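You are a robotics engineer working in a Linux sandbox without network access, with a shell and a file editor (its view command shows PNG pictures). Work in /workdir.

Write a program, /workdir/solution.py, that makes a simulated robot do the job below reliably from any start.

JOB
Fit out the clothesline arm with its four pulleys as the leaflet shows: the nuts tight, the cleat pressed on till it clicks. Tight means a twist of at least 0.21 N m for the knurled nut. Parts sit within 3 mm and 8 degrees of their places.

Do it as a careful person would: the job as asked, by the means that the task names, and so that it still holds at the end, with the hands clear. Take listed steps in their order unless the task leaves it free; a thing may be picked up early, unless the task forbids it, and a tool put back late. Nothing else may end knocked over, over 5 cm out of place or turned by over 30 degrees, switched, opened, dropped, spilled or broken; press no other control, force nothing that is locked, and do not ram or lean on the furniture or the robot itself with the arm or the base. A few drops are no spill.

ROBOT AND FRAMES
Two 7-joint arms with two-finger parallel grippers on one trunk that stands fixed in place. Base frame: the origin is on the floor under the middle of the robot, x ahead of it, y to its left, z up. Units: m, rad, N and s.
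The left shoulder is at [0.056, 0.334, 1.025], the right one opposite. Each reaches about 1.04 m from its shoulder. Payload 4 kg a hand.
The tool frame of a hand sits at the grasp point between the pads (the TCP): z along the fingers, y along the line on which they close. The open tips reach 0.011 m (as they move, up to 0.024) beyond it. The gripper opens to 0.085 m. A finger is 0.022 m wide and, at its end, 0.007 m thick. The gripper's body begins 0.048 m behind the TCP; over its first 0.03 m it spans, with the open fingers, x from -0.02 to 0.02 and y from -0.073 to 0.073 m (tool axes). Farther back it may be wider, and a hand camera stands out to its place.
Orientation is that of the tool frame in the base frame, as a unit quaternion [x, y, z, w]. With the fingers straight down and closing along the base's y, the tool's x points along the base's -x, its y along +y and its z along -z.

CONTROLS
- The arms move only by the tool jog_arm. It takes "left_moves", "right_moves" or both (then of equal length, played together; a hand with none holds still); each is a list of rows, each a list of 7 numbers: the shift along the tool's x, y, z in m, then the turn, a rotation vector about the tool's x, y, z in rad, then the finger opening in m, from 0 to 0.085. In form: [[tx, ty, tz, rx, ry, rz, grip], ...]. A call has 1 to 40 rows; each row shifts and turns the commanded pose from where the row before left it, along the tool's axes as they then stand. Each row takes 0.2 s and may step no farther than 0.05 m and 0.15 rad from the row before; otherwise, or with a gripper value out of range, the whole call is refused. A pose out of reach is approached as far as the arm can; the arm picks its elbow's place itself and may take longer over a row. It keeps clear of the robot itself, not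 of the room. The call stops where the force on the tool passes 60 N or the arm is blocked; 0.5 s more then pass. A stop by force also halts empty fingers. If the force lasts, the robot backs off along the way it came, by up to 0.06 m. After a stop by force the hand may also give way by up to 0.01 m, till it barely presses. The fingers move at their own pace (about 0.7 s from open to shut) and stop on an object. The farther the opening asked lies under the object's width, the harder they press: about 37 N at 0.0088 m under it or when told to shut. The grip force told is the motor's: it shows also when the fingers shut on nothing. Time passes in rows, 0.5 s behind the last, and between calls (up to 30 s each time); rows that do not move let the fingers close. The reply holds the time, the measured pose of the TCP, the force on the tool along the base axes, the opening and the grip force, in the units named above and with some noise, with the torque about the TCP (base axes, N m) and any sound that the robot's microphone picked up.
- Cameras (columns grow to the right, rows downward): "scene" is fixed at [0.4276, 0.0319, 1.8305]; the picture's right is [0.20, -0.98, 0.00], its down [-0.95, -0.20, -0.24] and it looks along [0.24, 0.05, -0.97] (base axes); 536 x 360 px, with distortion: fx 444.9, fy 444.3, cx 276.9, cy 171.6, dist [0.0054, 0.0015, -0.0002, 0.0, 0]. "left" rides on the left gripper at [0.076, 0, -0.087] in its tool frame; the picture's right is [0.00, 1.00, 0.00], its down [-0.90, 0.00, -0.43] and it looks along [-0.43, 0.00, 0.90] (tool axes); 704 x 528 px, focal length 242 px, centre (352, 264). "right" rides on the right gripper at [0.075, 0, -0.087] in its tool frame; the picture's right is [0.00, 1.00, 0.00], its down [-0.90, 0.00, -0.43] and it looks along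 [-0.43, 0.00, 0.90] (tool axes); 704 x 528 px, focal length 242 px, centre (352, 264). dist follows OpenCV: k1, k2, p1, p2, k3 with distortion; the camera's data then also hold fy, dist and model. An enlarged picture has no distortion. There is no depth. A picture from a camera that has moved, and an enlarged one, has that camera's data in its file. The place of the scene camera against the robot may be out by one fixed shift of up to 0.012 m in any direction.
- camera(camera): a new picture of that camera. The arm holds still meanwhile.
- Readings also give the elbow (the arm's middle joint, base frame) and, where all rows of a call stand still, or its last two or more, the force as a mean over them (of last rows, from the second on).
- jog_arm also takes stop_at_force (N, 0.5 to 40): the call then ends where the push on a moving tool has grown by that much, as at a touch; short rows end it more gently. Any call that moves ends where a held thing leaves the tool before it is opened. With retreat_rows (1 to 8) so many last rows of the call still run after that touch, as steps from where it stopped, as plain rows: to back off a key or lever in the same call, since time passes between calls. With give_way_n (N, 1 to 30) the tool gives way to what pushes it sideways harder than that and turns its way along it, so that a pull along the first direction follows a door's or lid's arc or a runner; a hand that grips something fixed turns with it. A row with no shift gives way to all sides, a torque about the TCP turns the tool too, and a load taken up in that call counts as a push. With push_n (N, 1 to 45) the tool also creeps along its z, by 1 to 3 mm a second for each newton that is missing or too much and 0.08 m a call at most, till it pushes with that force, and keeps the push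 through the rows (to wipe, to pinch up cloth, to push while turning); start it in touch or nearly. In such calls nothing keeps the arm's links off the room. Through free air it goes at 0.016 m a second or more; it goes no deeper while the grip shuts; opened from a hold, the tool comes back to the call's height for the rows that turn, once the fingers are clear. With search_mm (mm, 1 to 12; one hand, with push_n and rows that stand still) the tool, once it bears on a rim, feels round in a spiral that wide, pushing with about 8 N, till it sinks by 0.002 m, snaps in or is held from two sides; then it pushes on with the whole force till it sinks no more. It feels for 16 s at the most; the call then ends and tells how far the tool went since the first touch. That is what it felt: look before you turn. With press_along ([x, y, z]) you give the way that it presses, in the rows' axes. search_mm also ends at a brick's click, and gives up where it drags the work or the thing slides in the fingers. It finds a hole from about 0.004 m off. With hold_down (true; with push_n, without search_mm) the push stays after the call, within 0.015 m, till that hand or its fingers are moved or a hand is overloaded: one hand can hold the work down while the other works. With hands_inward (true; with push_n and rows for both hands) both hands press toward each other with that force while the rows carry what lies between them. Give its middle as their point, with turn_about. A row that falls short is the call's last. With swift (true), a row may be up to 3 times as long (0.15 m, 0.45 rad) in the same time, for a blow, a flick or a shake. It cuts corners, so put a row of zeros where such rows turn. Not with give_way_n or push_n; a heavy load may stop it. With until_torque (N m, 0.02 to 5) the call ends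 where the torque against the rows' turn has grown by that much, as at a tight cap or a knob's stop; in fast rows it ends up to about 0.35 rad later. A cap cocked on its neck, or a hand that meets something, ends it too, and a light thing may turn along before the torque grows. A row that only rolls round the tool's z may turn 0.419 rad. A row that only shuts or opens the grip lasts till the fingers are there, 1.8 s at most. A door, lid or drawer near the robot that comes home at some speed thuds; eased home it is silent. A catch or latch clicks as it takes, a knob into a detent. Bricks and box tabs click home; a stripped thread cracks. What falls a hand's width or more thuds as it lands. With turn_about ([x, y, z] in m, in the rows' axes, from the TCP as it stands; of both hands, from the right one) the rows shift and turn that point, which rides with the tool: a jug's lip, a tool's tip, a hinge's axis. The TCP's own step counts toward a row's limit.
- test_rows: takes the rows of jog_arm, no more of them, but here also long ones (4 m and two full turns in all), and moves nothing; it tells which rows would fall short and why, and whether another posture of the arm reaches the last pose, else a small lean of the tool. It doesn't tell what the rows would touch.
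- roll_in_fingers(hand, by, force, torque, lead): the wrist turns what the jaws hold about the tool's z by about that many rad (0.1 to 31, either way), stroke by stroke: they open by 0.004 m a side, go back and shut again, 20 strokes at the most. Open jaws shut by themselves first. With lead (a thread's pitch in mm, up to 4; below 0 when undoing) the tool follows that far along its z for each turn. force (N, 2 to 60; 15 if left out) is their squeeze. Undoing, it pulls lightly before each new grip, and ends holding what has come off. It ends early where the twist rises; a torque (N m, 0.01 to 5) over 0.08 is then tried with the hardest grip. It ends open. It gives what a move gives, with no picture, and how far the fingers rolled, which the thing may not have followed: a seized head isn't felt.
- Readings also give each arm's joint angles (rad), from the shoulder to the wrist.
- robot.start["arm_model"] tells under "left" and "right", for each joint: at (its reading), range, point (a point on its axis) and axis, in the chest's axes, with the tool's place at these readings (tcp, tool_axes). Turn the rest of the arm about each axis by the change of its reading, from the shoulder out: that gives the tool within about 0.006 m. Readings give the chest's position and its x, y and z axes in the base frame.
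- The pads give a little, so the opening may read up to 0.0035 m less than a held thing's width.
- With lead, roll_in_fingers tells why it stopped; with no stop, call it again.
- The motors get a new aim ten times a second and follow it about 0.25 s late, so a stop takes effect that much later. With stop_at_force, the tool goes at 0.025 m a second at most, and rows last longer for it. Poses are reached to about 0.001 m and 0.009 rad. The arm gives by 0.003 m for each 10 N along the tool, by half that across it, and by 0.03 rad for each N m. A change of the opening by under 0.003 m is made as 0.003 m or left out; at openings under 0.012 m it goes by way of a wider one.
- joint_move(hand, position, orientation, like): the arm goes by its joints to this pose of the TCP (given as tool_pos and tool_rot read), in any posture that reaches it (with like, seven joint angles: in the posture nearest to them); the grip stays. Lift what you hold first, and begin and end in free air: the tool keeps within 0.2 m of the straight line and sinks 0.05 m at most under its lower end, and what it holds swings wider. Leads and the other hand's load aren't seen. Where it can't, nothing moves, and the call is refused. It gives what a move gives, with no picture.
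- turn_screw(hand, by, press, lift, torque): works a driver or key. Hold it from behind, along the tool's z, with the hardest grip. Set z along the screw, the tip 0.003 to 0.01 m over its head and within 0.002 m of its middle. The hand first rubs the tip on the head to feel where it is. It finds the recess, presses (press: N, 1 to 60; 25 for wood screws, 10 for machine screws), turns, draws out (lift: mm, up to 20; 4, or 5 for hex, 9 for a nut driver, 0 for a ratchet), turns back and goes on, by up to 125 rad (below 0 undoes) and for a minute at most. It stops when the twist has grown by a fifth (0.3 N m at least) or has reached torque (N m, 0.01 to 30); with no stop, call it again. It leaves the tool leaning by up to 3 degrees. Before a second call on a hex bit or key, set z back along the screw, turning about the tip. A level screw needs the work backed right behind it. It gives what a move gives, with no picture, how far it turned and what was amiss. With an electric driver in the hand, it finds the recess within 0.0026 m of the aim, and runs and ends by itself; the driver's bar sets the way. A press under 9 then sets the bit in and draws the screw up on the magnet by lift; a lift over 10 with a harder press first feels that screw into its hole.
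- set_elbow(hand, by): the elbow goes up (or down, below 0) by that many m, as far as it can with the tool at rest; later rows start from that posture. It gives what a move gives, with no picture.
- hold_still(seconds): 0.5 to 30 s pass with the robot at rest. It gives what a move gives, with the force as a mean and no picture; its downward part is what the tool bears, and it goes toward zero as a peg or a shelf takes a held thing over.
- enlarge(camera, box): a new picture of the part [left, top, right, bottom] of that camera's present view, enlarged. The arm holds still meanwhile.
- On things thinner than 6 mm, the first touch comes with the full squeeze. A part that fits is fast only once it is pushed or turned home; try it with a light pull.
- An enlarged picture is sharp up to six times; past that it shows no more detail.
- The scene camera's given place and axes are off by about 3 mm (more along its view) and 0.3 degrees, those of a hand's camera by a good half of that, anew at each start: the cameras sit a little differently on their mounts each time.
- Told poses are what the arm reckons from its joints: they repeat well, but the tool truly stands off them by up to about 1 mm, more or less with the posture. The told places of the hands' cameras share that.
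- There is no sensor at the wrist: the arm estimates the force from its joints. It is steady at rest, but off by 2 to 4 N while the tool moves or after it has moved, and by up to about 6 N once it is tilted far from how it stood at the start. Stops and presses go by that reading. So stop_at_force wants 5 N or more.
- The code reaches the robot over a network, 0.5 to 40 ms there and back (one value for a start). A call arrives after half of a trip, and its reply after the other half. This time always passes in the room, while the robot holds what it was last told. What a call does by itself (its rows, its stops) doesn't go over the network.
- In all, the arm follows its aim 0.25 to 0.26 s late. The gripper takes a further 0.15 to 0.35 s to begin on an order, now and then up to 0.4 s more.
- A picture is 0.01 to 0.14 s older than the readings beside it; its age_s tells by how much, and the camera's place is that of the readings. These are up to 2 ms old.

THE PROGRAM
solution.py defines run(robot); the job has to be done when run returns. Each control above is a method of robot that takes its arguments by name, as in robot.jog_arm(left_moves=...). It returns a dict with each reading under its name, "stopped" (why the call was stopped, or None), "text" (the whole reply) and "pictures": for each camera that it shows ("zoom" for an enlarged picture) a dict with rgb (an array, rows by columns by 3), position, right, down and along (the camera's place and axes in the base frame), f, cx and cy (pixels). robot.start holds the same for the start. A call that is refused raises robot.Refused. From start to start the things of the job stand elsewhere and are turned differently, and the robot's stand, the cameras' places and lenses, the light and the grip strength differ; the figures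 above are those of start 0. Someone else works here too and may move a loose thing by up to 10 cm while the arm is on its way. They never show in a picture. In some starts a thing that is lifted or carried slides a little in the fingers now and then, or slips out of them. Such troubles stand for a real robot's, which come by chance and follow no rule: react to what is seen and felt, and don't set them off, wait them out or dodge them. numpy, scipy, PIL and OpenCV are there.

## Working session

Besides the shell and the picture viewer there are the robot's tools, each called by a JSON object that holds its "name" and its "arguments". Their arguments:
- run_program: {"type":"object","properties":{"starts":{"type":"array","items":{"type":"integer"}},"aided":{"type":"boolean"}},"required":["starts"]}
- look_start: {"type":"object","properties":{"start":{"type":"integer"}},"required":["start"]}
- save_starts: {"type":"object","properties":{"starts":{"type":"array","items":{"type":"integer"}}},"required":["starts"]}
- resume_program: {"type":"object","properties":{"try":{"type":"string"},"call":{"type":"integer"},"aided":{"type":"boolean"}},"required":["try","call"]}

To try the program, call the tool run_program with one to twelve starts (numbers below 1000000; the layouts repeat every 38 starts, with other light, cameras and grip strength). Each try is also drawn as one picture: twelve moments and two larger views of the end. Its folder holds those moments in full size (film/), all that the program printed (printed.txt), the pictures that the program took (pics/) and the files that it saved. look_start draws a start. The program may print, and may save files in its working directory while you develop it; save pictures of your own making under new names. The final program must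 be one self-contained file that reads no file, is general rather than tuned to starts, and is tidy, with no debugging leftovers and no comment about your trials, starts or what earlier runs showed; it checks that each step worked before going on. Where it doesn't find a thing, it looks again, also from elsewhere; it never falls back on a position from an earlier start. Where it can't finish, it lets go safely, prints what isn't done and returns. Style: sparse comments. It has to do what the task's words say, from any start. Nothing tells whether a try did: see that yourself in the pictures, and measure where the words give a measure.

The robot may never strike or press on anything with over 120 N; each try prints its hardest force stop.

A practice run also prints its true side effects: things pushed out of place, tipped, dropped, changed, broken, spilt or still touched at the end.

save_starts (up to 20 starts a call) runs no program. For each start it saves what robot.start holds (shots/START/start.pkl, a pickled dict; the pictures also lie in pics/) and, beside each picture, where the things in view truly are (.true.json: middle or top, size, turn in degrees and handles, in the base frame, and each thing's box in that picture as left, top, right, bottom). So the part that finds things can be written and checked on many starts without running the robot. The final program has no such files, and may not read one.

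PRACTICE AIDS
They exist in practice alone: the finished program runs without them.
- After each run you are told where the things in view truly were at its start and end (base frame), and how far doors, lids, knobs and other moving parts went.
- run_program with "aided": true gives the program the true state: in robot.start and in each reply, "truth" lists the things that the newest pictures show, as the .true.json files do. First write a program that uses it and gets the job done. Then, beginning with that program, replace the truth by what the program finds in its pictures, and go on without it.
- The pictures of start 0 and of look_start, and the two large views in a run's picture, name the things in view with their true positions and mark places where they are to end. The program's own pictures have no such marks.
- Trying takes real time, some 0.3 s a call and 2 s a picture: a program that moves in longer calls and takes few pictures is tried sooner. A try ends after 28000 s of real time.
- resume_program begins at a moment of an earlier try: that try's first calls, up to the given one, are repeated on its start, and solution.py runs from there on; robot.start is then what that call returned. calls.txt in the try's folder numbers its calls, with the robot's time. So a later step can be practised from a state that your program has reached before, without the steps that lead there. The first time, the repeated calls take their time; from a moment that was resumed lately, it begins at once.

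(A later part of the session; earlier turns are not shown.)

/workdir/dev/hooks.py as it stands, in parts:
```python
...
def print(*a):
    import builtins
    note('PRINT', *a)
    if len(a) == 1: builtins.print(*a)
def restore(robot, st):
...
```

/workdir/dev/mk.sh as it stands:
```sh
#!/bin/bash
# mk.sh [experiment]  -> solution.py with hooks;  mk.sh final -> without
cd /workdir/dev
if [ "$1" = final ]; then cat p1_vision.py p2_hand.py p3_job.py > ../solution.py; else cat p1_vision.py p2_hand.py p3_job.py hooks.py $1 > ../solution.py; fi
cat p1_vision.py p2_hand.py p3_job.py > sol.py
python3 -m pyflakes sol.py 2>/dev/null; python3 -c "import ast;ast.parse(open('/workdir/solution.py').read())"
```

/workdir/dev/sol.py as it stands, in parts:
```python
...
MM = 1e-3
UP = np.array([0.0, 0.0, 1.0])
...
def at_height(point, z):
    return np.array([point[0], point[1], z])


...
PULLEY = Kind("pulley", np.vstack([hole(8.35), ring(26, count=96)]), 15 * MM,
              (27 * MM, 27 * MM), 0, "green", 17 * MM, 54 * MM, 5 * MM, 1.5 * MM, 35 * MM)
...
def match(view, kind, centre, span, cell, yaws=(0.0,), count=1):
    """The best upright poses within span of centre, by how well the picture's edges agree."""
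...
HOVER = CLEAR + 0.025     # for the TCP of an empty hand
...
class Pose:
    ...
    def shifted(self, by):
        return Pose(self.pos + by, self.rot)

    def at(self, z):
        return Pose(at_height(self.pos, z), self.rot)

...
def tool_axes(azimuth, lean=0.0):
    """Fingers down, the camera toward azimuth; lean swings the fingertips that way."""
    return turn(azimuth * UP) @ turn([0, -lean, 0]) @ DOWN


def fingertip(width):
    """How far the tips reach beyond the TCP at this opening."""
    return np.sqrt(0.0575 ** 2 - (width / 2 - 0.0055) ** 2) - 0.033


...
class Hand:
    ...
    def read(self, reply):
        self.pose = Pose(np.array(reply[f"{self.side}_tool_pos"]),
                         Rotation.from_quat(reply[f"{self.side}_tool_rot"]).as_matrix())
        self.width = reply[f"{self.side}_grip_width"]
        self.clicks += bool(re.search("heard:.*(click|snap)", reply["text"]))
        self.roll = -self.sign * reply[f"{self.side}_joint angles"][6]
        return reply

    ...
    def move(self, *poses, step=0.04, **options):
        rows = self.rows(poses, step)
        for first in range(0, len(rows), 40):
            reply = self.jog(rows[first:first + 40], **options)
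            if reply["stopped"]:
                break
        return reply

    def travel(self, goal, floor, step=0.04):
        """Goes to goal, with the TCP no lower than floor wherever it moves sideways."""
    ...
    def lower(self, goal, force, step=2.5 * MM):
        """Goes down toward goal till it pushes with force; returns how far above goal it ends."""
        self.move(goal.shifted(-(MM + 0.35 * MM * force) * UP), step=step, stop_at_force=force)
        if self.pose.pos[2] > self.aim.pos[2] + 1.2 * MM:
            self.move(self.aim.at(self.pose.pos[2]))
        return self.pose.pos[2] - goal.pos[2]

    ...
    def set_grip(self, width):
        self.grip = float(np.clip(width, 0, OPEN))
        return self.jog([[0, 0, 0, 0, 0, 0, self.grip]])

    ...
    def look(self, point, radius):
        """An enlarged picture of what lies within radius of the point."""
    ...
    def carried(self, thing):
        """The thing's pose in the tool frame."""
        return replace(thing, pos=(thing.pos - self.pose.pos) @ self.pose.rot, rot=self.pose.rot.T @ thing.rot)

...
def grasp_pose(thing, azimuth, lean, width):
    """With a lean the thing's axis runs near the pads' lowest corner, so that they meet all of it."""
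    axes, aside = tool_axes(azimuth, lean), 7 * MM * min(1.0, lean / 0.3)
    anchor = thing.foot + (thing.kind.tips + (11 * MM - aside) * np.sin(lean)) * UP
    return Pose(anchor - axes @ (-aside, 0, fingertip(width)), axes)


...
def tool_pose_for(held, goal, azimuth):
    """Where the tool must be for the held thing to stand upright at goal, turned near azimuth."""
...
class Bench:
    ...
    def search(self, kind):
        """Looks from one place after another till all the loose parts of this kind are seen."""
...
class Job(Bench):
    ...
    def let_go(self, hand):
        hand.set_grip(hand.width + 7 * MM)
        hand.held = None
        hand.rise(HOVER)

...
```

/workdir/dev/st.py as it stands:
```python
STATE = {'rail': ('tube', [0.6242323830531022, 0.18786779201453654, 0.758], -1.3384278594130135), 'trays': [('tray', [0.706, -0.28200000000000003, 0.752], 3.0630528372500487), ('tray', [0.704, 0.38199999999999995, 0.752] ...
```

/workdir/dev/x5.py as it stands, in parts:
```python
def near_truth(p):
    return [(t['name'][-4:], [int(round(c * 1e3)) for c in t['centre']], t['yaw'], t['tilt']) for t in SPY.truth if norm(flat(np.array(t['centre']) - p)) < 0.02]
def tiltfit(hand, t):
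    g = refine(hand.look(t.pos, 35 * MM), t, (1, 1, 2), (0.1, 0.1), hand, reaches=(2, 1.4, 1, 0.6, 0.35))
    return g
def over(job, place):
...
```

View /tmp/a.png

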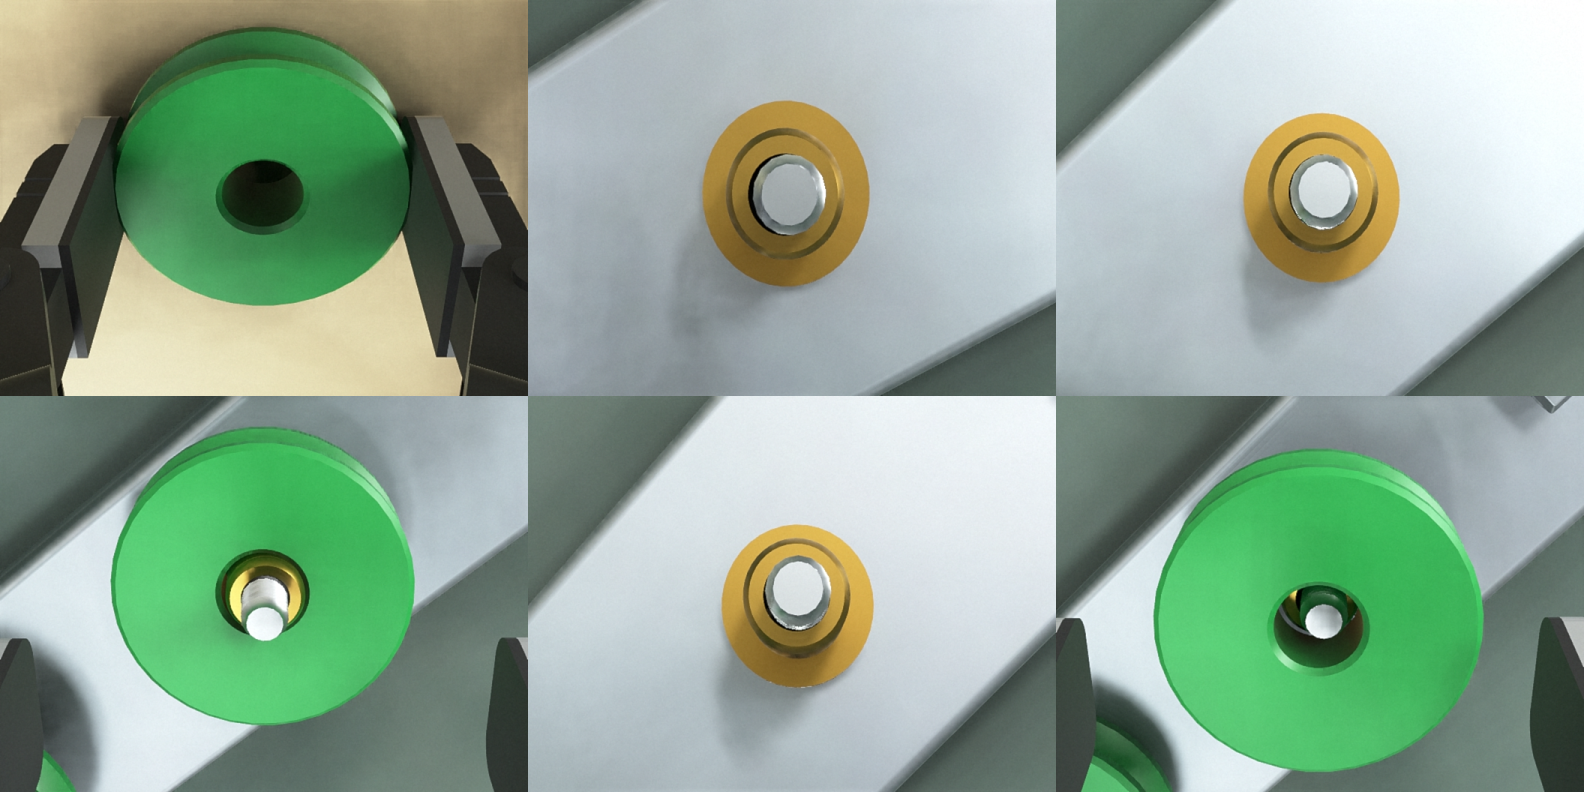

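```bash
cd /workdir/runs && python3 - <<'E'
import re,numpy as np
Y={'012_start0':(-86,-85),'012_start3':(-86,-95),'012_start7':(-86,-90),'012_start15':(-100,-83)}
out={}
for r,(yl,yr) in Y.items():
    L=open(r+'/notes.txt').read().split('\n')
    for i,l in enumerate(L):
        if l.startswith('MOUNT') or l.startswith('PUT_DOWN'):
            j=max(k for k in range(i) if L[k].startswith('  held'))
            m=re.match(r'  held (\w+) \[.*?\] \[\s*(\S+).*w([\d.]+)',L[j])
            k,a,w=m[1],np.degrees(float(m[2])),float(m[3])
            y=yl if k in('bush','pulley') else yr
            out.setdefault(k,[]).append((round((a+90-y)%180),w))
for k in('bush','pulley','nut'): print(k,sorted(out[k]))
E
grep -hE "^PRINT (bush off|DROP|TRIAL|  lifted)" 013*/notes.txt | head -0; grep -E "gap|FIT|held pulley" 01[01]*/notes.txt 009*/notes.txt | grep -i pulley | cut -c1-200 | head
```

```text
bush [(0, 13.9), (3, 14.0), (3, 14.0), (6, 13.9), (9, 13.6), (10, 13.7), (11, 13.1), (71, 13.9), (85, 13.6), (97, 13.7), (98, 13.6), (99, 13.5), (105, 14.0), (116, 13.7), (170, 13.5), (178, 14.0)]
pulley [(0, 54.0), (0, 54.1), (0, 54.1), (1, 54.0), (4, 53.7), (5, 53.7), (6, 53.6), (7, 53.6), (9, 53.1), (9, 53.1), (10, 53.2), (11, 52.8), (176, 54.0), (176, 54.0), (178, 53.9), (178, 53.9)]
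nut [(15, 26.8), (49, 27.9), (81, 27.6), (93, 27.9), (178, 27.9)]
011_start7/notes.txt:FIT [0] pulley 1
011_start7/notes.txt:PRINT pulley 1 gap [ 0.24 -0.61 14.56] entry 27.000000000000025
009_start7/notes.txt:FIT [100] pulley 0
009_start7/notes.txt:PRINT pulley 0 gap [ 0.29 -0.51 16.45] entry 29.000000000000025
009_start7/notes.txt:FIT [114] pulley 1
009_start7/notes.txt:PRINT pulley 1 gap [-0.71 -0.76 16.68] entry 29.000000000000025
009_start7/notes.txt:FIT [128] pulley 2
009_start7/notes.txt:PRINT pulley 2 gap [ 0.03 -0.73 17.19] entry 29.000000000000025
009_start7/notes.txt:FIT [142] pulley 3
009_start7/notes.txt:PRINT pulley 3 gap [ 0.77 -0.37 17.02] entry 29.000000000000025
```

```bash
cd /workdir/dev && python3 - <<'E'
s=open('x5.py').read()
s=s[:s.index('def exp')]
open('xlib.py','w').write(s)
E
cat > x6.py <<'E'
def exp(robot):
    job = restore(robot, STATE)
    def twist(a, n): return [[0, 0, 0, 0, 0, a / n, 0]] * n
    rem = dict(
        twist=twist(0.6, 4) + twist(-1.2, 8) + twist(0.6, 4),
        rock=[[0, 0, 0, s * 0.035 * c, s * 0.035 * (1 - c), 0, 0] for c in (1, 0, 1, 0) for s in (1, -1, -1, 1)],
        circle=[[0.0012, 0, 0, 0, 0, 0, 0]] + [[0.0012 * (np.cos(a + 0.785) - np.cos(a)), 0.0012 * (np.sin(a + 0.785) - np.sin(a)), 0, 0, 0, 0, 0] for a in np.arange(16) * 0.785] + [[-0.0012, 0, 0, 0, 0, 0, 0]])
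    for place, order in ((0, ('twist', 'rock', 'circle')), (1, ('rock', 'circle', 'twist')), (3, ('circle', 'twist', 'rock')), (2, ('twist', 'rock', 'circle'))):
        plan, hand, seat, pose = over(job, place)
        gap = hand.lower(pose, 5)
        print('PLACE', place, 'gap', gap / MM)
        for name in order:
            if gap < 1 * MM: break
            r = robot.jog_arm(left_moves=rem[name], push_n=8); hand.read(r); hand.aim = hand.pose
            g = tiltfit(hand, hand.load); gap = g.pos[2] - seat.pos[2]
            print('  ', name, (hand.pose.pos - pose.pos) / MM, r['left_ft_force'], r['left_ft_torque'], r['stopped'], (g.pos - seat.pos) / MM, np.degrees(g.rot[:2, 2]), round(g.score, 2), near_truth(seat.pos))
        job.let_go(hand); job.fitted.append((PULLEY, place))
        hand.look(seat.pos, 40 * MM)
        print('  END', near_truth(seat.pos))
DEV = exp
E
./mk.sh "st.py xlib.py x6.py"
```

```text
(no output)
```

{"name": "resume_program", "arguments": {"try": "runs/012_start3", "call": 147, "aided": true}}

```text
start 3: the program ran to its end; ended at 328 s after 80 calls; force stops 0; side effects: none; picture: runs/015_start3/film.png
truly, at the start (base frame, m): clothesline arm middle [0.755, 0.056, 0.77], turned -90.0 degrees; pulley bush middle [0.617, 0.456, 0.753], turned -86.0 degrees; line pulley middle [0.775, 0.435, 0.751], turned -86.0 degrees; line guard middle [0.779, -0.207, 0.758], turned -95.0 degrees; pulley bush middle [0.621, 0.402, 0.753], turned -86.0 degrees; line pulley middle [0.782, 0.335, 0.751], turned -86.0 degrees; line guard middle [0.774, -0.261, 0.758], turned -95.0 degrees; pulley bush middle [0.625, 0.348, 0.753], turned -86.0 degrees; line pulley middle [0.689, 0.43, 0.751], turned -86.0 degrees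; line guard middle [0.769, -0.315, 0.758], turned -95.0 degrees; pulley bush middle [0.628, 0.294, 0.753], turned -86.0 degrees; line pulley middle [0.696, 0.33, 0.751], turned -86.0 degrees; line guard middle [0.765, -0.369, 0.758], turned -95.0 degrees; knurled nut middle [0.696, -0.2, 0.752], turned -95.0 degrees; knurled nut middle [0.691, -0.254, 0.752], turned -95.0 degrees; knurled nut middle [0.687, -0.308, 0.752], turned -95.0 degrees
truly, at the end (base frame, m): clothesline arm middle [0.654, 0.063, 0.77], turned -77.0 degrees; pulley bush middle [0.681, -0.047, 0.767], turned 143.0 degrees; line pulley middle [0.681, -0.047, 0.779], turned -126.0 degrees; line guard middle [0.779, -0.207, 0.758], turned -95.0 degrees; line pulley middle [0.663, 0.031, 0.778], turned -113.0 degrees; line guard middle [0.774, -0.261, 0.758], turned -95.0 degrees; line pulley middle [0.644, 0.109, 0.78], turned -116.0 degrees; line guard middle [0.769, -0.315, 0.758], turned -95.0 degrees; pulley bush middle [0.662, 0.031, 0.767], turned -98.0 degrees; line pulley middle [0.626, 0.187, 0.779], turned -100.0 degrees; line guard middle [0.765, -0.369, 0.758], turned -95.0 degrees; knurled nut middle [0.696, -0.2, 0.752], turned -95.0 degrees; knurled nut middle [0.691, -0.254, 0.752], turned -95.0 degrees; knurled nut middle [0.687, -0.308, 0.752], turned -95.0 degrees; knurled nut middle [0.682, -0.362, 0.752], turned -95.0 degrees; line cleat middle [0.629, -0.276, 0.756], turned -5.0 degrees
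```

```bash
cd /workdir/runs; d=$(ls -d 0*|tail -1); echo $d; grep -E "^PRINT|Trace|Error" $d/notes.txt | cut -c7-260
```

```text
015_start3
bush off [0.31 0.56 0.  ] 0.9444444444444444
PLACE 0 gap 12.618281464340185
   twist [ 0.62 -0.36 12.22] [-2.3, -0.6, 7.0] [0.11, 0.03, 0.11] None [ 0.49 -0.31 12.06] [-0.34 -0.44] 0.89 [('bush', [625, 187, 768], -98.0, 0), ('lley', [626, 187, 780], -100.0, 0)]
   rock [ 0.92 -0.16 11.02] [-3.1, 1.0, 7.4] [0.05, 0.04, 0.13] None [ 0.79 -0.17 10.88] [-0.32  0.01] 0.89 [('bush', [625, 187, 767], -98.0, 0), ('lley', [626, 187, 779], -100.0, 0)]
   circle [ 1.02 -0.16 11.02] [-2.7, 0.8, 7.8] [0.03, 0.04, 0.13] None [ 0.89 -0.17 10.89] [-0.32  0.04] 0.89 [('bush', [626, 187, 767], -98.0, 0), ('lley', [626, 187, 779], -100.0, 0)]
  END [('bush', [625, 188, 768], -98.0, 0), ('lley', [626, 188, 779], -100.0, 0)]
bush off [0.21 0.17 0.  ] 0.9236111111111112
PLACE 1 gap 12.830008823137561
   rock [ 0.76 -0.64 12.33] [-2.4, 1.0, 6.9] [0.1, 0.04, 0.02] None [ 0.72 -0.65 12.29] [ 0.15 -0.06] 0.93 [('bush', [644, 109, 768], -115.0, 0), ('lley', [644, 110, 780], -116.0, 0)]
   circle [ 0.86 -0.64 12.33] [-3.2, 0.3, 6.9] [0.15, -0.02, 0.04] None [ 0.84 -0.67 12.31] [0.08 0.09] 0.94 [('bush', [644, 109, 767], -115.0, 0), ('lley', [644, 110, 780], -116.0, 0)]
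   twist [ 0.66 -0.94 12.03] [-4.3, 0.5, 8.4] [0.08, -0.18, 0.1] None [ 0.64 -0.94 12.  ] [ 0.04 -0.18] 0.92 [('bush', [644, 109, 767], -115.0, 0), ('lley', [644, 109, 780], -116.0, 0)]
  END [('bush', [644, 109, 768], -115.0, 0), ('lley', [644, 109, 780], -116.0, 0)]
bush off [-0.05 -0.22  0.  ] 0.9166666666666666
PLACE 3 gap 12.955985930927394
   circle [ 1.27 -0.14 13.06] [-2.5, 2.6, 6.5] [-0.09, 0.09, -0.02] None [ 1.06 -0.08 12.73] [ 0.01 -0.14] 0.89 [('bush', [681, -46, 767], 141.0, 0), ('lley', [681, -46, 781], -126.0, 0)]
   twist [ 1.37 -1.34 12.06] [-4.2, 2.6, 7.0] [-0.11, 0.01, -0.01] None [ 1.18 -1.27 11.72] [-0.07 -0.23] 0.88 [('bush', [681, -47, 768], 144.0, 0), ('lley', [681, -47, 779], -126.0, 0)]
   rock [ 1.77 -1.14 11.06] [-3.5, 1.2, 6.9] [0.22, -0.01, 0.02] None [ 1.69 -1.15 10.72] [ 1.29 -1.17] 0.85 [('bush', [681, -47, 767], 143.0, 0), ('lley', [682, -47, 779], -126.0, 1)]
  END [('bush', [681, -47, 767], 143.0, 0), ('lley', [681, -47, 779], -126.0, 2)]
bush off [ 0.18 -0.27  0.  ] 0.8888888888888888
PLACE 2 gap 14.342332123541745
   twist [ 0.51 -0.82 11.44] [0.4, 0.1, 7.5] [0.06, 0.25, 0.01] None [ 0.34 -0.78 11.16] [-0.27  0.06] 0.89 [('lley', [662, 31, 779], -113.0, 0), ('bush', [662, 31, 767], -98.0, 0)]
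   rock [ 1.11 -0.82 10.24] [-1.5, -1.2, 7.2] [0.4, 0.14, 0.0] None [ 0.91 -0.79  9.97] [-0.13  0.17] 0.86 [('lley', [663, 31, 778], -113.0, 0), ('bush', [662, 31, 767], -98.0, 0)]
   circle [ 1.11 -0.82 10.24] [-0.5, -1.8, 6.5] [0.37, 0.1, 0.03] None [ 0.93 -0.79  9.96] [-0.26  0.14] 0.84 [('lley', [663, 31, 778], -113.0, 1), ('bush', [663, 31, 767], -98.0, 0)]
  END [('lley', [663, 31, 778], -113.0, 1), ('bush', [662, 31, 767], -98.0, 0)]
```

```bash
cd /workdir/dev && cat > x7.py <<'E'
def exp(robot):
    job = restore(robot, STATE)
    for place, h in ((0, 17), (1, 18.5), (2, 17), (3, 20)):
        plan, hand, seat, pose = over(job, place)
        for i in range(4):
            pose = tool_pose_for(hand.held, seat, plan.put + 0.05)
            hand.move(pose.shifted(h * MM * UP), step=0.005)
            err = (hand.pose.pos - pose.pos) / MM
            hand.set_grip(62 * MM); hand.held = None
            hand.look(seat.pos, 40 * MM); T = near_truth(seat.pos)
            print('DROP', place, err, T)
            z = [t for t in T if t[0] == 'lley'][0][1][2] * MM + 7.5 * MM
            t = replace(seat, pos=at_height(seat.pos, z))
            g = grasp_pose(t, plan.put, plan.lean, PULLEY.width)
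            hand.move(g, step=0.005); hand.set_grip(0)
            hand.held = hand.carried(t); hand.held.pos[1] = 0
            hand.move(g.at(g.pos[2] + 22 * MM + seat.pos[2] - z), step=0.005)
            f = tiltfit(hand, hand.load); hand.held = hand.carried(f); T = near_truth(seat.pos)
            print('  lifted', T)
            if any(t[0] == 'bush' and t[1][2] > 770 for t in T): break
        hand.lower(g, 5); job.let_go(hand); job.fitted.append((PULLEY, place))
DEV = exp
E
./mk.sh "st.py xlib.py x7.py"
```

```text
(no output)
```

{"name": "resume_program", "arguments": {"try": "runs/012_start3", "call": 147, "aided": true}}

```text
start 3: the program ran to its end; ended at 299 s after 80 calls; force stops 0; side effects: none; picture: runs/016_start3/film.png
truly, at the start (base frame, m): clothesline arm middle [0.755, 0.056, 0.77], turned -90.0 degrees; pulley bush middle [0.617, 0.456, 0.753], turned -86.0 degrees; line pulley middle [0.775, 0.435, 0.751], turned -86.0 degrees; line guard middle [0.779, -0.207, 0.758], turned -95.0 degrees; pulley bush middle [0.621, 0.402, 0.753], turned -86.0 degrees; line pulley middle [0.782, 0.335, 0.751], turned -86.0 degrees; line guard middle [0.774, -0.261, 0.758], turned -95.0 degrees; pulley bush middle [0.625, 0.348, 0.753], turned -86.0 degrees; line pulley middle [0.689, 0.43, 0.751], turned -86.0 degrees; line guard middle [0.769, -0.315, 0.758], turned -95.0 degrees; pulley bush middle [0.628, 0.294, 0.753], turned -86.0 degrees; line pulley middle [0.696, 0.33, 0.751], turned -86.0 degrees; line guard middle [0.765, -0.369, 0.758], turned -95.0 degrees; knurled nut middle [0.696, -0.2, 0.752], turned -95.0 degrees; knurled nut middle [0.691, -0.254, 0.752], turned -95.0 degrees; knurled nut middle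 [0.687, -0.308, 0.752], turned -95.0 degrees
truly, at the end (base frame, m): clothesline arm middle [0.654, 0.063, 0.77], turned -77.0 degrees; pulley bush middle [0.679, -0.046, 0.767], turned 141.0 degrees; line pulley middle [0.68, -0.046, 0.782], turned -124.0 degrees; line guard middle [0.779, -0.207, 0.758], turned -95.0 degrees; line pulley middle [0.662, 0.031, 0.78], turned -110.0 degrees; line guard middle [0.774, -0.261, 0.758], turned -95.0 degrees; line pulley middle [0.643, 0.109, 0.773], turned -119.0 degrees; line guard middle [0.769, -0.315, 0.758], turned -95.0 degrees; pulley bush middle [0.662, 0.031, 0.767], turned -108.0 degrees; line pulley middle [0.625, 0.187, 0.777], turned -96.0 degrees; line guard middle [0.765, -0.369, 0.758], turned -95.0 degrees; knurled nut middle [0.696, -0.2, 0.752], turned -95.0 degrees; knurled nut middle [0.691, -0.254, 0.752], turned -95.0 degrees; knurled nut middle [0.687, -0.308, 0.752], turned -95.0 degrees; knurled nut middle [0.682, -0.362, 0.752], turned -95.0 degrees; line cleat middle [0.629, -0.276, 0.756], turned -5.0 degrees
```

```bash
cd /workdir/runs; d=$(ls -d 0*|tail -1); echo $d; grep -E "^PRINT|Trace|Error" $d/notes.txt | cut -c7-260
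```

```text
016_start3
bush off [0.07 0.55 0.  ] 0.9583333333333334
DROP 0 [-0.26  0.06 16.45] [('bush', [625, 188, 768], -98.0, 0), ('lley', [625, 188, 777], -97.0, 1)]
  lifted [('bush', [625, 187, 780], -98.0, 0), ('lley', [625, 187, 790], -97.0, 1)]
bush off [0.3  0.36 0.  ] 0.9444444444444444
DROP 1 [-0.17 -0.6  17.46] [('bush', [643, 110, 768], -116.0, 0), ('lley', [643, 110, 773], -119.0, 7)]
  lifted [('bush', [643, 109, 784], -116.0, 0), ('lley', [643, 109, 789], -119.0, 7)]
bush off [-0.07 -0.4   0.  ] 0.9375
DROP 2 [-0.04 -0.37 16.12] [('lley', [662, 32, 780], -110.0, 3), ('bush', [662, 31, 767], -108.0, 0)]
  lifted [('lley', [661, 32, 789], -110.0, 3), ('bush', [661, 32, 777], -108.0, 0)]
bush off [ 0.   -0.03  0.  ] 0.9444444444444444
DROP 3 [ 0.28  0.64 18.94] [('bush', [680, -46, 767], 142.0, 0), ('lley', [680, -46, 782], -124.0, 1)]
  lifted [('bush', [679, -46, 775], 141.0, 0), ('lley', [679, -46, 790], -124.0, 1)]
```

```bash
cd /workdir/dev && cat > x8.py <<'E'
def exp(robot):
    job = restore(robot, STATE)
    for place, fast in ((0, 0), (1, 0), (2, 1), (3, 1)):
        plan, hand, seat, pose = over(job, place)
        if fast:
            hand.move(pose.shifted(19 * MM * UP))
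            r = hand.move(pose.shifted(-4 * MM * UP), step=0.03); hand.aim = pose.shifted(-4 * MM * UP)
            print('FAST', place, (hand.pose.pos - pose.pos) / MM, r['left_ft_force'], hand.width)
            hand.move(hand.aim.at(hand.pose.pos[2]))
        else:
            print('SLOW', place, hand.lower(pose, 5) / MM)
        job.let_go(hand); job.fitted.append((PULLEY, place))
        hand.look(seat.pos, 40 * MM); T = near_truth(seat.pos); print('  ', T)
        above = [t for t in T if t[0] == 'lley'][0][1][2] * MM + 7.5 * MM - seat.pos[2]
        if above < 1.2 * MM: continue
        w = 15.5 * MM; hand.set_grip(w)
        p = Pose(seat.pos + fingertip(w) * UP, tool_axes(plan.put))
        hand.travel(p.shifted((above + 3 * MM) * UP), HOVER)
        hand.move(p.shifted((above + 1 * MM) * UP)); aim = hand.aim
        for k in range(16):
            hand.aim = aim; aim = aim.shifted(-2.5 * MM * UP)
            r = hand.move(aim)
            print('    ', k, (hand.pose.pos - p.pos) / MM, r['left_ft_force'], r['left_ft_torque'], round(hand.width * 1e3, 1), r['stopped'])
            if r['stopped'] or r['left_ft_force'][2] > 52 or (hand.pose.pos[2] - p.pos[2] < 0.3 * MM and r['left_ft_force'][2] > 15): break
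        if not r['stopped']: hand.aim = aim
        hand.move(p.at(HOVER), step=0.02); hand.set_grip(64 * MM)
        hand.look(seat.pos, 40 * MM); print('  END', near_truth(seat.pos))
DEV = exp
E
./mk.sh "st.py xlib.py x8.py"
```

```text
(no output)
```

{"name": "resume_program", "arguments": {"try": "runs/012_start3", "call": 147, "aided": true}}

```text
start 3: the program ran to its end; ended at 334 s after 129 calls; force stops 0; side effects: none; picture: runs/017_start3/film.png
truly, at the start (base frame, m): clothesline arm middle [0.755, 0.056, 0.77], turned -90.0 degrees; pulley bush middle [0.617, 0.456, 0.753], turned -86.0 degrees; line pulley middle [0.775, 0.435, 0.751], turned -86.0 degrees; line guard middle [0.779, -0.207, 0.758], turned -95.0 degrees; pulley bush middle [0.621, 0.402, 0.753], turned -86.0 degrees; line pulley middle [0.782, 0.335, 0.751], turned -86.0 degrees; line guard middle [0.774, -0.261, 0.758], turned -95.0 degrees; pulley bush middle [0.625, 0.348, 0.753], turned -86.0 degrees; line pulley middle [0.689, 0.43, 0.751], turned -86.0 degrees; line guard middle [0.769, -0.315, 0.758], turned -95.0 degrees; pulley bush middle [0.628, 0.294, 0.753], turned -86.0 degrees; line pulley middle [0.696, 0.33, 0.751], turned -86.0 degrees; line guard middle [0.765, -0.369, 0.758], turned -95.0 degrees; knurled nut middle [0.696, -0.2, 0.752], turned -95.0 degrees; knurled nut middle [0.691, -0.254, 0.752], turned -95.0 degrees; knurled nut middle [0.687, -0.308, 0.752], turned -95.0 degrees
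truly, at the end (base frame, m): clothesline arm middle [0.654, 0.062, 0.77], turned -77.0 degrees; pulley bush middle [0.679, -0.046, 0.767], turned 142.0 degrees; line pulley middle [0.68, -0.047, 0.768], turned -126.0 degrees; line guard middle [0.779, -0.207, 0.758], turned -95.0 degrees; line pulley middle [0.662, 0.031, 0.768], turned -113.0 degrees; line guard middle [0.774, -0.261, 0.758], turned -95.0 degrees; line pulley middle [0.643, 0.109, 0.768], turned -116.0 degrees; line guard middle [0.769, -0.315, 0.758], turned -95.0 degrees; pulley bush middle [0.661, 0.031, 0.767], turned -108.0 degrees; line pulley middle [0.625, 0.187, 0.768], turned -100.0 degrees; line guard middle [0.765, -0.369, 0.758], turned -95.0 degrees; knurled nut middle [0.696, -0.2, 0.752], turned -95.0 degrees; knurled nut middle [0.691, -0.254, 0.752], turned -95.0 degrees; knurled nut middle [0.687, -0.308, 0.752], turned -95.0 degrees; knurled nut middle [0.682, -0.362, 0.752], turned -95.0 degrees; line cleat middle [0.629, -0.276, 0.756], turned -5.0 degrees
```

```bash
cd /workdir/runs; d=$(ls -d 0*|tail -1); echo $d; grep -E "^PRINT|Trace|Error" $d/notes.txt | cut -c7-200
```

```text
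017_start3
bush off [0.07 0.55 0.  ] 0.9583333333333334
SLOW 0 1.2513777282670002
   [('bush', [625, 188, 768], -98.0, 0), ('lley', [625, 187, 769], -101.0, 0)]
     0 [0.43 0.43 0.84] [-1.0, 1.0, 1.0] [0.05, 0.06, 0.08] 15.1 None
     1 [0.43 0.43 0.84] [-2.1, 1.4, 5.3] [0.07, 0.13, 0.08] 15.1 None
     2 [0.63 0.33 0.84] [-3.9, 1.8, 9.7] [0.08, 0.16, 0.09] 15.1 None
     3 [0.83 0.23 0.84] [-4.9, 2.0, 13.0] [0.08, 0.18, 0.07] 15.1 None
     4 [0.93 0.23 0.74] [-7.2, 2.7, 17.7] [0.11, 0.24, 0.06] 15.1 None
     5 [1.03 0.13 0.74] [-8.1, 2.9, 20.6] [0.12, 0.27, 0.07] 15.1 None
     6 [0.93 0.03 0.74] [-8.4, 3.1, 24.6] [0.12, 0.3, 0.08] 15.1 None
     7 [ 1.23  0.13 -0.66] [-8.5, 3.6, 26.8] [0.11, 0.31, 0.06] 15.7 None
  END [('bush', [625, 188, 768], -99.0, 0), ('lley', [625, 187, 768], -100.0, 0)]
bush off [0.09 0.47 0.  ] 0.2152777777777778
SLOW 1 15.010469881231113
   [('bush', [643, 109, 767], -115.0, 0), ('lley', [643, 109, 783], -116.0, 0)]
     0 [ 0.24 -0.22 14.54] [0.2, 0.9, 1.8] [-0.05, 0.08, 0.09] 15.1 None
     1 [ 0.24 -0.22 14.54] [-1.5, 1.5, 5.5] [-0.03, 0.14, 0.09] 15.1 None
     2 [ 0.54 -0.32 14.24] [-2.6, 2.0, 9.6] [0.03, 0.17, 0.13] 15.1 None
     3 [ 0.84  0.18 12.64] [-2.5, 2.5, 10.7] [0.02, 0.19, 0.09] 15.1 None
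     4 [ 0.84  0.28 12.24] [-2.3, 2.2, 12.6] [0.03, 0.11, 0.08] 15.1 None
     5 [ 0.84  0.28 12.14] [-3.6, 2.9, 16.5] [0.03, 0.21, 0.1] 15.1 None
     6 [ 0.94  0.18 12.14] [-4.8, 3.2, 19.7] [0.07, 0.24, 0.08] 15.1 None
     7 [ 1.04  0.08 10.44] [-5.1, 3.6, 20.6] [0.05, 0.29, 0.1] 15.1 None
     8 [ 1.14 -0.02 10.14] [-6.4, 4.0, 23.9] [0.05, 0.35, 0.09] 15.1 None
     9 [ 1.24 -0.02 10.14] [-8.0, 4.6, 28.2] [0.1, 0.42, 0.1] 15.1 None
     10 [1.24 0.08 9.94] [-9.3, 5.1, 31.0] [0.1, 0.46, 0.1] 15.1 None
     11 [ 1.44 -0.02  7.14] [-9.5, 4.4, 31.1] [0.15, 0.38, 0.1] 15.1 None
     12 [ 1.34 -0.02  5.64] [-10.0, 4.7, 32.3] [0.17, 0.36, 0.08] 15.7 None
     13 [ 1.34 -0.12  2.14] [-9.2, 4.3, 31.7] [0.23, 0.37, 0.05] 15.7 None
     14 [ 1.34 -0.02 -0.06] [-10.1, 5.0, 33.4] [0.23, 0.4, 0.05] 15.7 None
  END [('bush', [643, 110, 768], -115.0, 0), ('lley', [643, 109, 768], -116.0, 0)]
bush off [0.03 0.55 0.  ] 0.9444444444444444
FAST 2 [ 1.81 -0.41  9.64] [-4.5, 2.3, 18.4] 0.054
   [('lley', [661, 31, 776], -113.0, 1), ('bush', [661, 32, 767], -108.0, 0)]
     0 [-0.04 -0.43  8.24] [-1.3, 1.3, 3.2] [-0.12, -0.17, 0.04] 14.9 None
     1 [ 0.26 -0.63  8.14] [-2.9, 2.1, 7.0] [-0.12, -0.13, 0.03] 14.9 None
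     2 [ 0.76 -0.63  7.94] [-3.7, 2.6, 9.6] [-0.09, -0.11, 0.04] 14.9 None
     3 [ 0.66 -0.63  7.84] [-4.2, 3.2, 12.8] [-0.04, -0.06, 0.06] 14.9 None
     4 [ 0.76 -0.63  7.64] [-4.9, 2.7, 15.3] [-0.03, 0.03, 0.05] 14.9 None
     5 [ 0.86 -0.73  7.54] [-5.7, 4.2, 18.3] [0.02, 0.1, 0.07] 14.9 None
     6 [ 0.76 -0.53  4.74] [-5.9, 4.0, 18.6] [0.01, 0.05, 0.03] 14.9 None
     7 [ 0.86 -0.43  1.94] [-5.8, 3.6, 19.3] [-0.06, 0.26, 0.08] 14.9 None
     8 [ 0.86 -0.63 -0.36] [-5.2, 4.6, 19.1] [-0.1, 0.23, 0.09] 14.9 None
  END [('lley', [661, 32, 768], -113.0, 0), ('bush', [661, 32, 767], -108.0, 0)]
bush off [0.35 0.55 0.  ] 0.9583333333333334
FAST 3 [ 0.32 -0.11  4.8 ] [-3.6, 4.7, 15.1] 0.0537
   [('bush', [679, -46, 767], 142.0, 0), ('lley', [678, -47, 773], -126.0, 0)]
     0 [-12.13   6.67   4.94] [0.0, -1.8, 4.0] [0.44, 0.15, 0.07] 15.1 None
     1 [-12.03   6.77   4.94] [-1.0, -2.0, 6.8] [0.44, 0.18, 0.08] 15.1 None
     2 [-11.63   6.47   4.94] [-1.7, -0.7, 9.2] [0.44, 0.17, 0.09] 15.1 None
     3 [-11.53   6.37   4.64] [-1.6, -1.1, 11.6] [0.41, 0.21, 0.1] 15.1 None
     4 [-11.43   6.37   4.54] [-2.9, -0.2, 14.7] [0.41, 0.25, 0.09] 15.1 None
     5 [-11.43   6.37   4.44] [-5.4, 1.3, 18.6] [0.41, 0.21, 0.09] 15.1 None
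     6 [-11.33   6.37   4.34] [-6.7, 2.1, 21.2] [0.41, 0.2, 0.09] 15.1 None
     7 [-11.33   6.37   4.14] [-7.4, 2.8, 23.6] [0.39, 0.21, 0.08] 15.1 None
     8 [-11.03   6.17   3.64] [-8.8, 3.4, 26.7] [0.44, 0.14, 0.12] 15.1 None
     9 [-10.73   6.07   3.14] [-9.8, 4.0, 29.1] [0.42, 0.16, 0.1] 15.1 None
     10 [-10.53   6.17   3.04] [-9.5, 4.4, 31.9] [0.42, 0.16, 0.09] 15.1 None
     11 [-10.53   6.17   1.94] [-9.9, 4.7, 33.0] [0.49, 0.21, 0.05] 15.1 None
     12 [-10.33   6.07  -0.56] [-10.7, 4.5, 32.6] [0.54, 0.18, 0.0] 15.7 None
  END [('bush', [679, -46, 767], 142.0, 0), ('lley', [680, -47, 768], -126.0, 1)]
```

```bash
cd /workdir/runs && python3 - <<'E'
import re
for r in ('012_start7','012_start15','012_start0'):
    L=open(r+'/notes.txt').read().split('\n')
    for i,l in enumerate(L):
        if l.startswith('INSPECT'):
            s=[(float(re.search(r' s([\d.]+) d',x)[1]),x.split('[')[1].split(']')[0].split()[2]) for x in L[i+1:i+9] if ' fit ' in x]
            print(r[9:],l.split(']')[1],' '.join(f'{a:.2f}@{b}' for a,b in s))
E
awk '/^MOUNT \[265\]/,/^FIT \[282\]/' 012_start7/notes.txt | grep -v " fit " | cut -c1-330;  awk '/^MOUNT \[371\]/,/^cpu/' 012_start7/notes.txt | grep -v " fit " | cut -c1-330
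```

```text
7   bush 0 0.79@777.2 0.78@777.6 0.21@783.12 0.22@784.52 0.15@788.89 0.15@792.67 0.09@794.58 0.11@798.56
7   bush 1 0.78@776.29 0.24@779.61 0.24@783.51 0.20@784.46 0.15@788.59 0.06@793.33 0.10@794.86 0.11@798.62
7   bush 2 0.79@776.33 0.79@776.91 0.28@783.38 0.31@784.03 0.23@789.06 0.13@793.18 0.08@795.83 0.12@800.11
7   bush 3 0.73@776.68 0.80@777.28 0.23@783.43 0.23@784.42 0.16@789. 0.10@792.42 0.08@794.07 0.09@798.59
7   pulley 0 0.83@775.05 0.84@775.34 0.35@776.86 0.12@781.02 0.09@785.33 0.06@788.09 0.06@791.67 0.06@794.92
7   pulley 1 0.78@774.55 0.78@774.83 0.17@777.71 0.12@781.48 0.08@784.94 0.07@787.89 0.06@791.98 0.10@796.7
7   pulley 2 0.83@774.14 0.85@774.46 0.24@776.51 0.15@781.08 0.08@784.85 0.07@788.66 0.06@792.04 0.07@795.97
7   pulley 3 0.91@773.25 0.19@774.83 0.15@777.94 0.08@782.33 0.06@785.26 0.08@790. 0.06@793.58 0.12@795.23
7   guard 0 0.67@779.1 0.67@779.59 0.49@781.21 0.14@783.68 0.13@789.4 0.04@793.87 0.07@798. 0.05@800.85
7   guard 1 0.77@779.91 0.77@780.25 0.29@782.14 0.11@787.07 0.07@792.32 0.05@794.19 0.09@795.98 0.04@800.94
7   guard 2 0.79@779.44 0.79@779.76 0.27@782.32 0.10@786.2 0.11@791.31 0.05@794.83 0.06@796.07 0.04@800.56
7   guard 3 0.78@780.13 0.79@780.44 0.28@782.62 0.16@785.66 0.07@792. 0.05@794.49 0.08@796. 0.04@800.67
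7   nut 0 0.97@795.35 0.97@795.63 0.15@799.64 0.07@804.84 0.12@808. 0.15@808.74 0.09@814.78 0.17@816.93
7   nut 1 0.95@795.8 0.97@796.08 0.59@797.01 0.06@805.16 0.16@808.51 0.16@808.78 0.10@812.47 0.09@815.26
7   nut 2 0.94@795.6 0.94@795.87 0.27@797.62 0.05@802.68 0.14@808.38 0.09@808.98 0.08@813.56 0.07@816.17
7   nut 3 0.91@796.14 0.93@796.42 0.94@796.7 0.04@802.48 0.11@809.41 0.11@809.86 0.08@814.05 0.04@815.26
7   cleat 4 0.79@781.42 0.82@781.71 0.84@781.94 0.81@782.51 0.83@782.86 0.50@786.74 0.30@797.32 0.16@802.35
15   bush 0 0.80@776.97 0.81@777.37 0.21@783.67 0.15@785.7 0.20@788.66 0.13@792.74 0.08@794.47 0.08@799.52
15   bush 1 0.79@777.46 0.80@777.9 0.21@782.6 0.19@785.38 0.18@789.19 0.15@793.18 0.12@795.17 0.11@798.45
15   bush 2 0.86@776.13 0.83@776.78 0.30@782.58 0.30@783.79 0.20@789.62 0.17@791.99 0.16@795.7 0.14@797.71
15   bush 3 0.90@777.31 0.90@778.2 0.90@779.1 0.90@780.04 0.90@781.13 0.26@791.18 0.28@795.3 0.29@796.66
15   bush 3 0.85@777.34 0.84@778.14 0.80@778.94 0.79@779.8 0.34@788.67 0.30@789.83 0.23@794.05 0.24@797.23
15   pulley 0 0.81@778.6 0.83@778.88 0.82@779.17 0.28@780.11 0.11@783.91 0.06@788.1 0.06@791.77 0.09@794.48
15   pulley 0 0.81@778.35 0.82@778.62 0.82@778.9 0.24@780.35 0.11@784.41 0.07@788.96 0.06@792.12 0.12@793.64
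15   pulley 0 0.90@775.77 0.90@776.06 0.26@777.23 0.13@780.98 0.08@784.65 0.06@788.66 0.07@791.87 0.10@793.8
15   pulley 1 0.80@774.41 0.81@774.8 0.23@776.91 0.15@780.07 0.07@784.7 0.07@788.18 0.05@792.69 0.08@796.32
15   pulley 2 0.80@774.64 0.80@775.06 0.69@776.17 0.19@779.8 0.14@783.11 0.08@787.5 0.10@790.41 0.08@794.52
15   pulley 3 0.17@775.81 0.51@783.08 0.51@783.57 0.51@784.03 0.46@784.06 0.39@785.93 0.15@790.88 0.12@795.24
0   bush 0 0.78@776.83 0.77@777.27 0.22@781.76 0.16@785.88 0.19@789.22 0.17@793.07 0.14@795.89 0.06@796.94
0   bush 1 0.78@776.57 0.22@780.12 0.19@781.91 0.23@786.23 0.14@790.2 0.16@793.26 0.10@794.83 0.08@798.46
0   bush 2 0.74@777.09 0.77@777.55 0.21@783.17 0.18@785.49 0.20@788.82 0.15@793.18 0.11@794.87 0.11@798.7
0   bush 3 0.76@776.41 0.25@780.3 0.23@781.28 0.18@786.12 0.16@789.89 0.15@793.03 0.15@795.34 0.12@800.19
0   pulley 0 0.82@773.52 0.64@774.18 0.16@778.11 0.10@783.06 0.03@785.8 0.03@788.79 0.06@792.39 0.10@795.52
0   pulley 1 0.83@773.52 0.30@774.48 0.15@778.05 0.10@782.57 0.06@785.38 0.06@788.51 0.04@792.24 0.08@795.82
0   pulley 2 0.21@776.76 0.63@783.21 0.85@783.96 0.84@784.24 0.84@784.52 0.25@785.74 0.13@789.03 0.06@794.48
0   pulley 2 0.28@777.91 0.35@780.76 0.35@782.91 0.38@783.32 0.28@785.7 0.28@786.4 0.07@790.79 0.07@794.27
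0   pulley 2 0.15@776.9 0.17@779.26 0.15@781.21 0.15@784.37 0.19@791.09 0.24@792.82 0.78@796.29 0.79@796.68
0   pulley 2 0.08@775.91 0.13@779.6 0.13@783.27 0.22@784.59 0.13@786.5 0.31@792.62 0.28@792.89 0.30@793.01
MOUNT [265] left nut [ 516.6  -159.79  760.  ] yaw 0.0 tilt 0.0 s0.67 lean 0.00 cross False take -1.51 put -0.22 cost 0.1 0
  #266 jog_ l n18 t363.7 r638 p[504.4 231.6 836. ] w27.9 F[-0.7  2.7 -0.6] T[-0.26 -0.16 -0.06] q6 0.79 q7 -0.19   
CHECK_HOLD [267] 
  held nut [-0.18  0.25 12.79] [-1.52  0.    0.  ] s0.99 w27.9
  #269 jog_ l n5 t365.3 r643 p[577.5 213.3 819.2] w27.9 F[ 0.  -0.3 -0.1] T[ 0.08 -0.08 -0.07] q6 0.89 q7 -0.18   
CHECK_HOLD [269] 
  held nut [-0.2   0.25 12.81] [-1.52  0.    0.  ] s1.00 w27.9
  #271 jog_ l n1 t366.1 r645 p[578.1 213.7 818.5] w27.9 F[ 0.5 -0.4  0.1] T[ 0.07  0.01 -0.06] q6 0.89 q7 -0.18   
  #272 jog_ l n6 t367.6 r652 p[578.  213.9 814.9] w27.6 F[-0.2  0.6 -0.6] T[-0.02 -0.09  0.  ] q6 0.88 q7 -0.18 {'stop_at_force': 6} stopped in row 5 (left hand): the force on the tool changed by as much as was asked; the c 
PRINT nut 0 gap 6.5859929288433205 entry 7.500000000000062 [-0.43  0.49  6.59]
  #273 jog_ l n21 t374.6 r670 p[578.  213.4 814. ] w35.9 F[-0.3  2.4  0.4] T[-0.2  -0.07  0.02] q6 1.23 q7 -1.56   
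  #274 jog_ l n27 t384.4 r698 p[577.9 213.8 813.5] w35.9 F[-0.7  1.3 -2.7] T[-0.12  0.01 -0.07] q6 1.20 q7 -1.58   
  #275 jog_ l n27 t393.8 r726 p[578.5 214.2 812.9] w36.5 F[-0.5  2.8  0.2] T[-0.24 -0.01 -0.06] q6 1.10 q7 -1.67   
  #276 jog_ l n27 t402.9 r756 p[577.8 214.3 812. ] w36.5 F[-0.6  1.9  0. ] T[-0.21 -0.05 -0.08] q6 1.15 q7 -1.62   
  #277 jog_ l n27 t412.0 r786 p[577.8 214.  811.1] w35.9 F[-0.5  2.6  0.4] T[-0.27 -0.04 -0.1 ] q6 1.15 q7 -1.62   
  #278 jog_ l n26 t421.2 r815 p[578.1 213.6 810. ] w35.9 F[ 0.9  0.9 -1.5] T[-0.04  0.18 -0.04] q6 1.16 q7 -1.36   
  #279 jog_ l n22 t428.8 r844 p[578.1 213.5 809.1] w36.5 F[-2.5  0.8 -0.2] T[-0.04 -0.4  -0.04] q6 1.22 q7 0.03   
  #280 roll l n0 t449.2 r914 p[577.8 214.8 807.5] w41.6 F[-1.3  1.5 -0.4] T[-0.07 -0.12  0.05] q6 0.89 q7 2.21 {'by': 31, 'lead': 1.25, 'torque': 0.33} the twist at the wrist rose to the torque asked for ['fingers rolled: 3.508', 'strokes: 3', 'stopped: the twist at the wrist rose to the torque asked for']
  #281 jog_ l n2 t450.1 r915 p[577.9 214.4 833.2] w41.6 F[ 0.4  3.3 -2.3] T[-0.4   0.04  0.02] q6 0.95 q7 2.22   
INSPECT [281]  nut 0
PRINT above -0.0001511329302846809 tight True
FIT [282] nut 1
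MOUNT [371] right cleat [ 457.28 -238.92  767.5 ] yaw 90.7 tilt 0.0 s0.70 lean 0.00 cross False take 1.54 put 0.18 cost 3.9 4
  #372 jog_ r n16 t813.9 r2031 p[555.5 -87.4 842.9] w18.8 F[-1.3 -0.1  1.4] T[-0.31 -0.35  0.07] q6 0.99 q7 -0.46   
CHECK_HOLD [373] 
  held cleat [-0.77 -0.15 10.26] [-0.01  0.    0.  ] s0.82 w18.8
  #375 jog_ r n5 t815.5 r2036 p[629.2 -74.3 805.5] w18.8 F[ 0.  -0.1  0. ] T[-0.42 -0.12  0.01] q6 1.09 q7 -0.40   
CHECK_HOLD [375] 
  held cleat [-0.83 -0.16 10.25] [-0.01  0.    0.  ] s0.80 w18.8
  #377 jog_ r n1 t816.2 r2038 p[629.  -74.3 805. ] w18.8 F[ 0.  -0.1  0.1] T[-0.15 -0.13 -0.01] q6 1.09 q7 -0.40   
  #378 jog_ r n7 t818.5 r2049 p[629.4 -73.5 792.8] w18.8 F[-0.7  0.3  0.7] T[-0.31 -0.07  0.02] q6 1.08 q7 -0.41 {'stop_at_force': 6} stopped in row 7 (right hand): the force on the tool changed by as much as was asked; the  
PRINT cleat 4 gap 1.050772206169892 entry 10.000000000000009 [0.49 0.3  1.05]
  #379 jog_ r n4 t819.8 r2057 p[629.3 -73.4 792.5] w18.8 F[-4.4 -1.4 13.1] T[-0.34  0.05  0.03] q6 1.07 q7 -0.41 {'stop_at_force': 20}  
  #380 jog_ r n5 t821.3 r2068 p[629.1 -73.5 791.4] w18.8 F[-10.9  -4.2  27.9] T[-0.44  0.08  0.13] q6 1.07 q7 -0.41 {'stop_at_force': 28}  ['heard: snap']
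  #381 jog_ r n1 t823.2 r2077 p[629.1 -73.5 791.4] w25.6 F[-0.1  0.   0. ] T[-0.36 -0.06 -0.02] q6 1.07 q7 -0.41   
  #382 jog_ r n3 t824.3 r2078 p[628.8 -74.4 813.3] w26.0 F[-1.2  0.5 -1.6] T[-0.24 -0.36  0.03] q6 1.12 q7 -0.40   
INSPECT [382]  cleat 4
PRINT above 0.000436418830507157 clicks 1
FREE_HANDS [383] 
  #384 jog_ r n1 t825.2 r2079 p[628.  -75.1 833.2] w26.0 F[-1.4  1.1 -1. ] T[-0.54 -0.31  0.07] q6 1.16 q7 -0.40   
  #385 jog_ r n4 t826.5 r2081 p[628.1 -74.1 913.6] w26.0 F[-0.5  0.9 -2.2] T[-0.33 -0.21 -0.04] q6 1.35 q7 -0.37   
cpu 28.183195583000003
```

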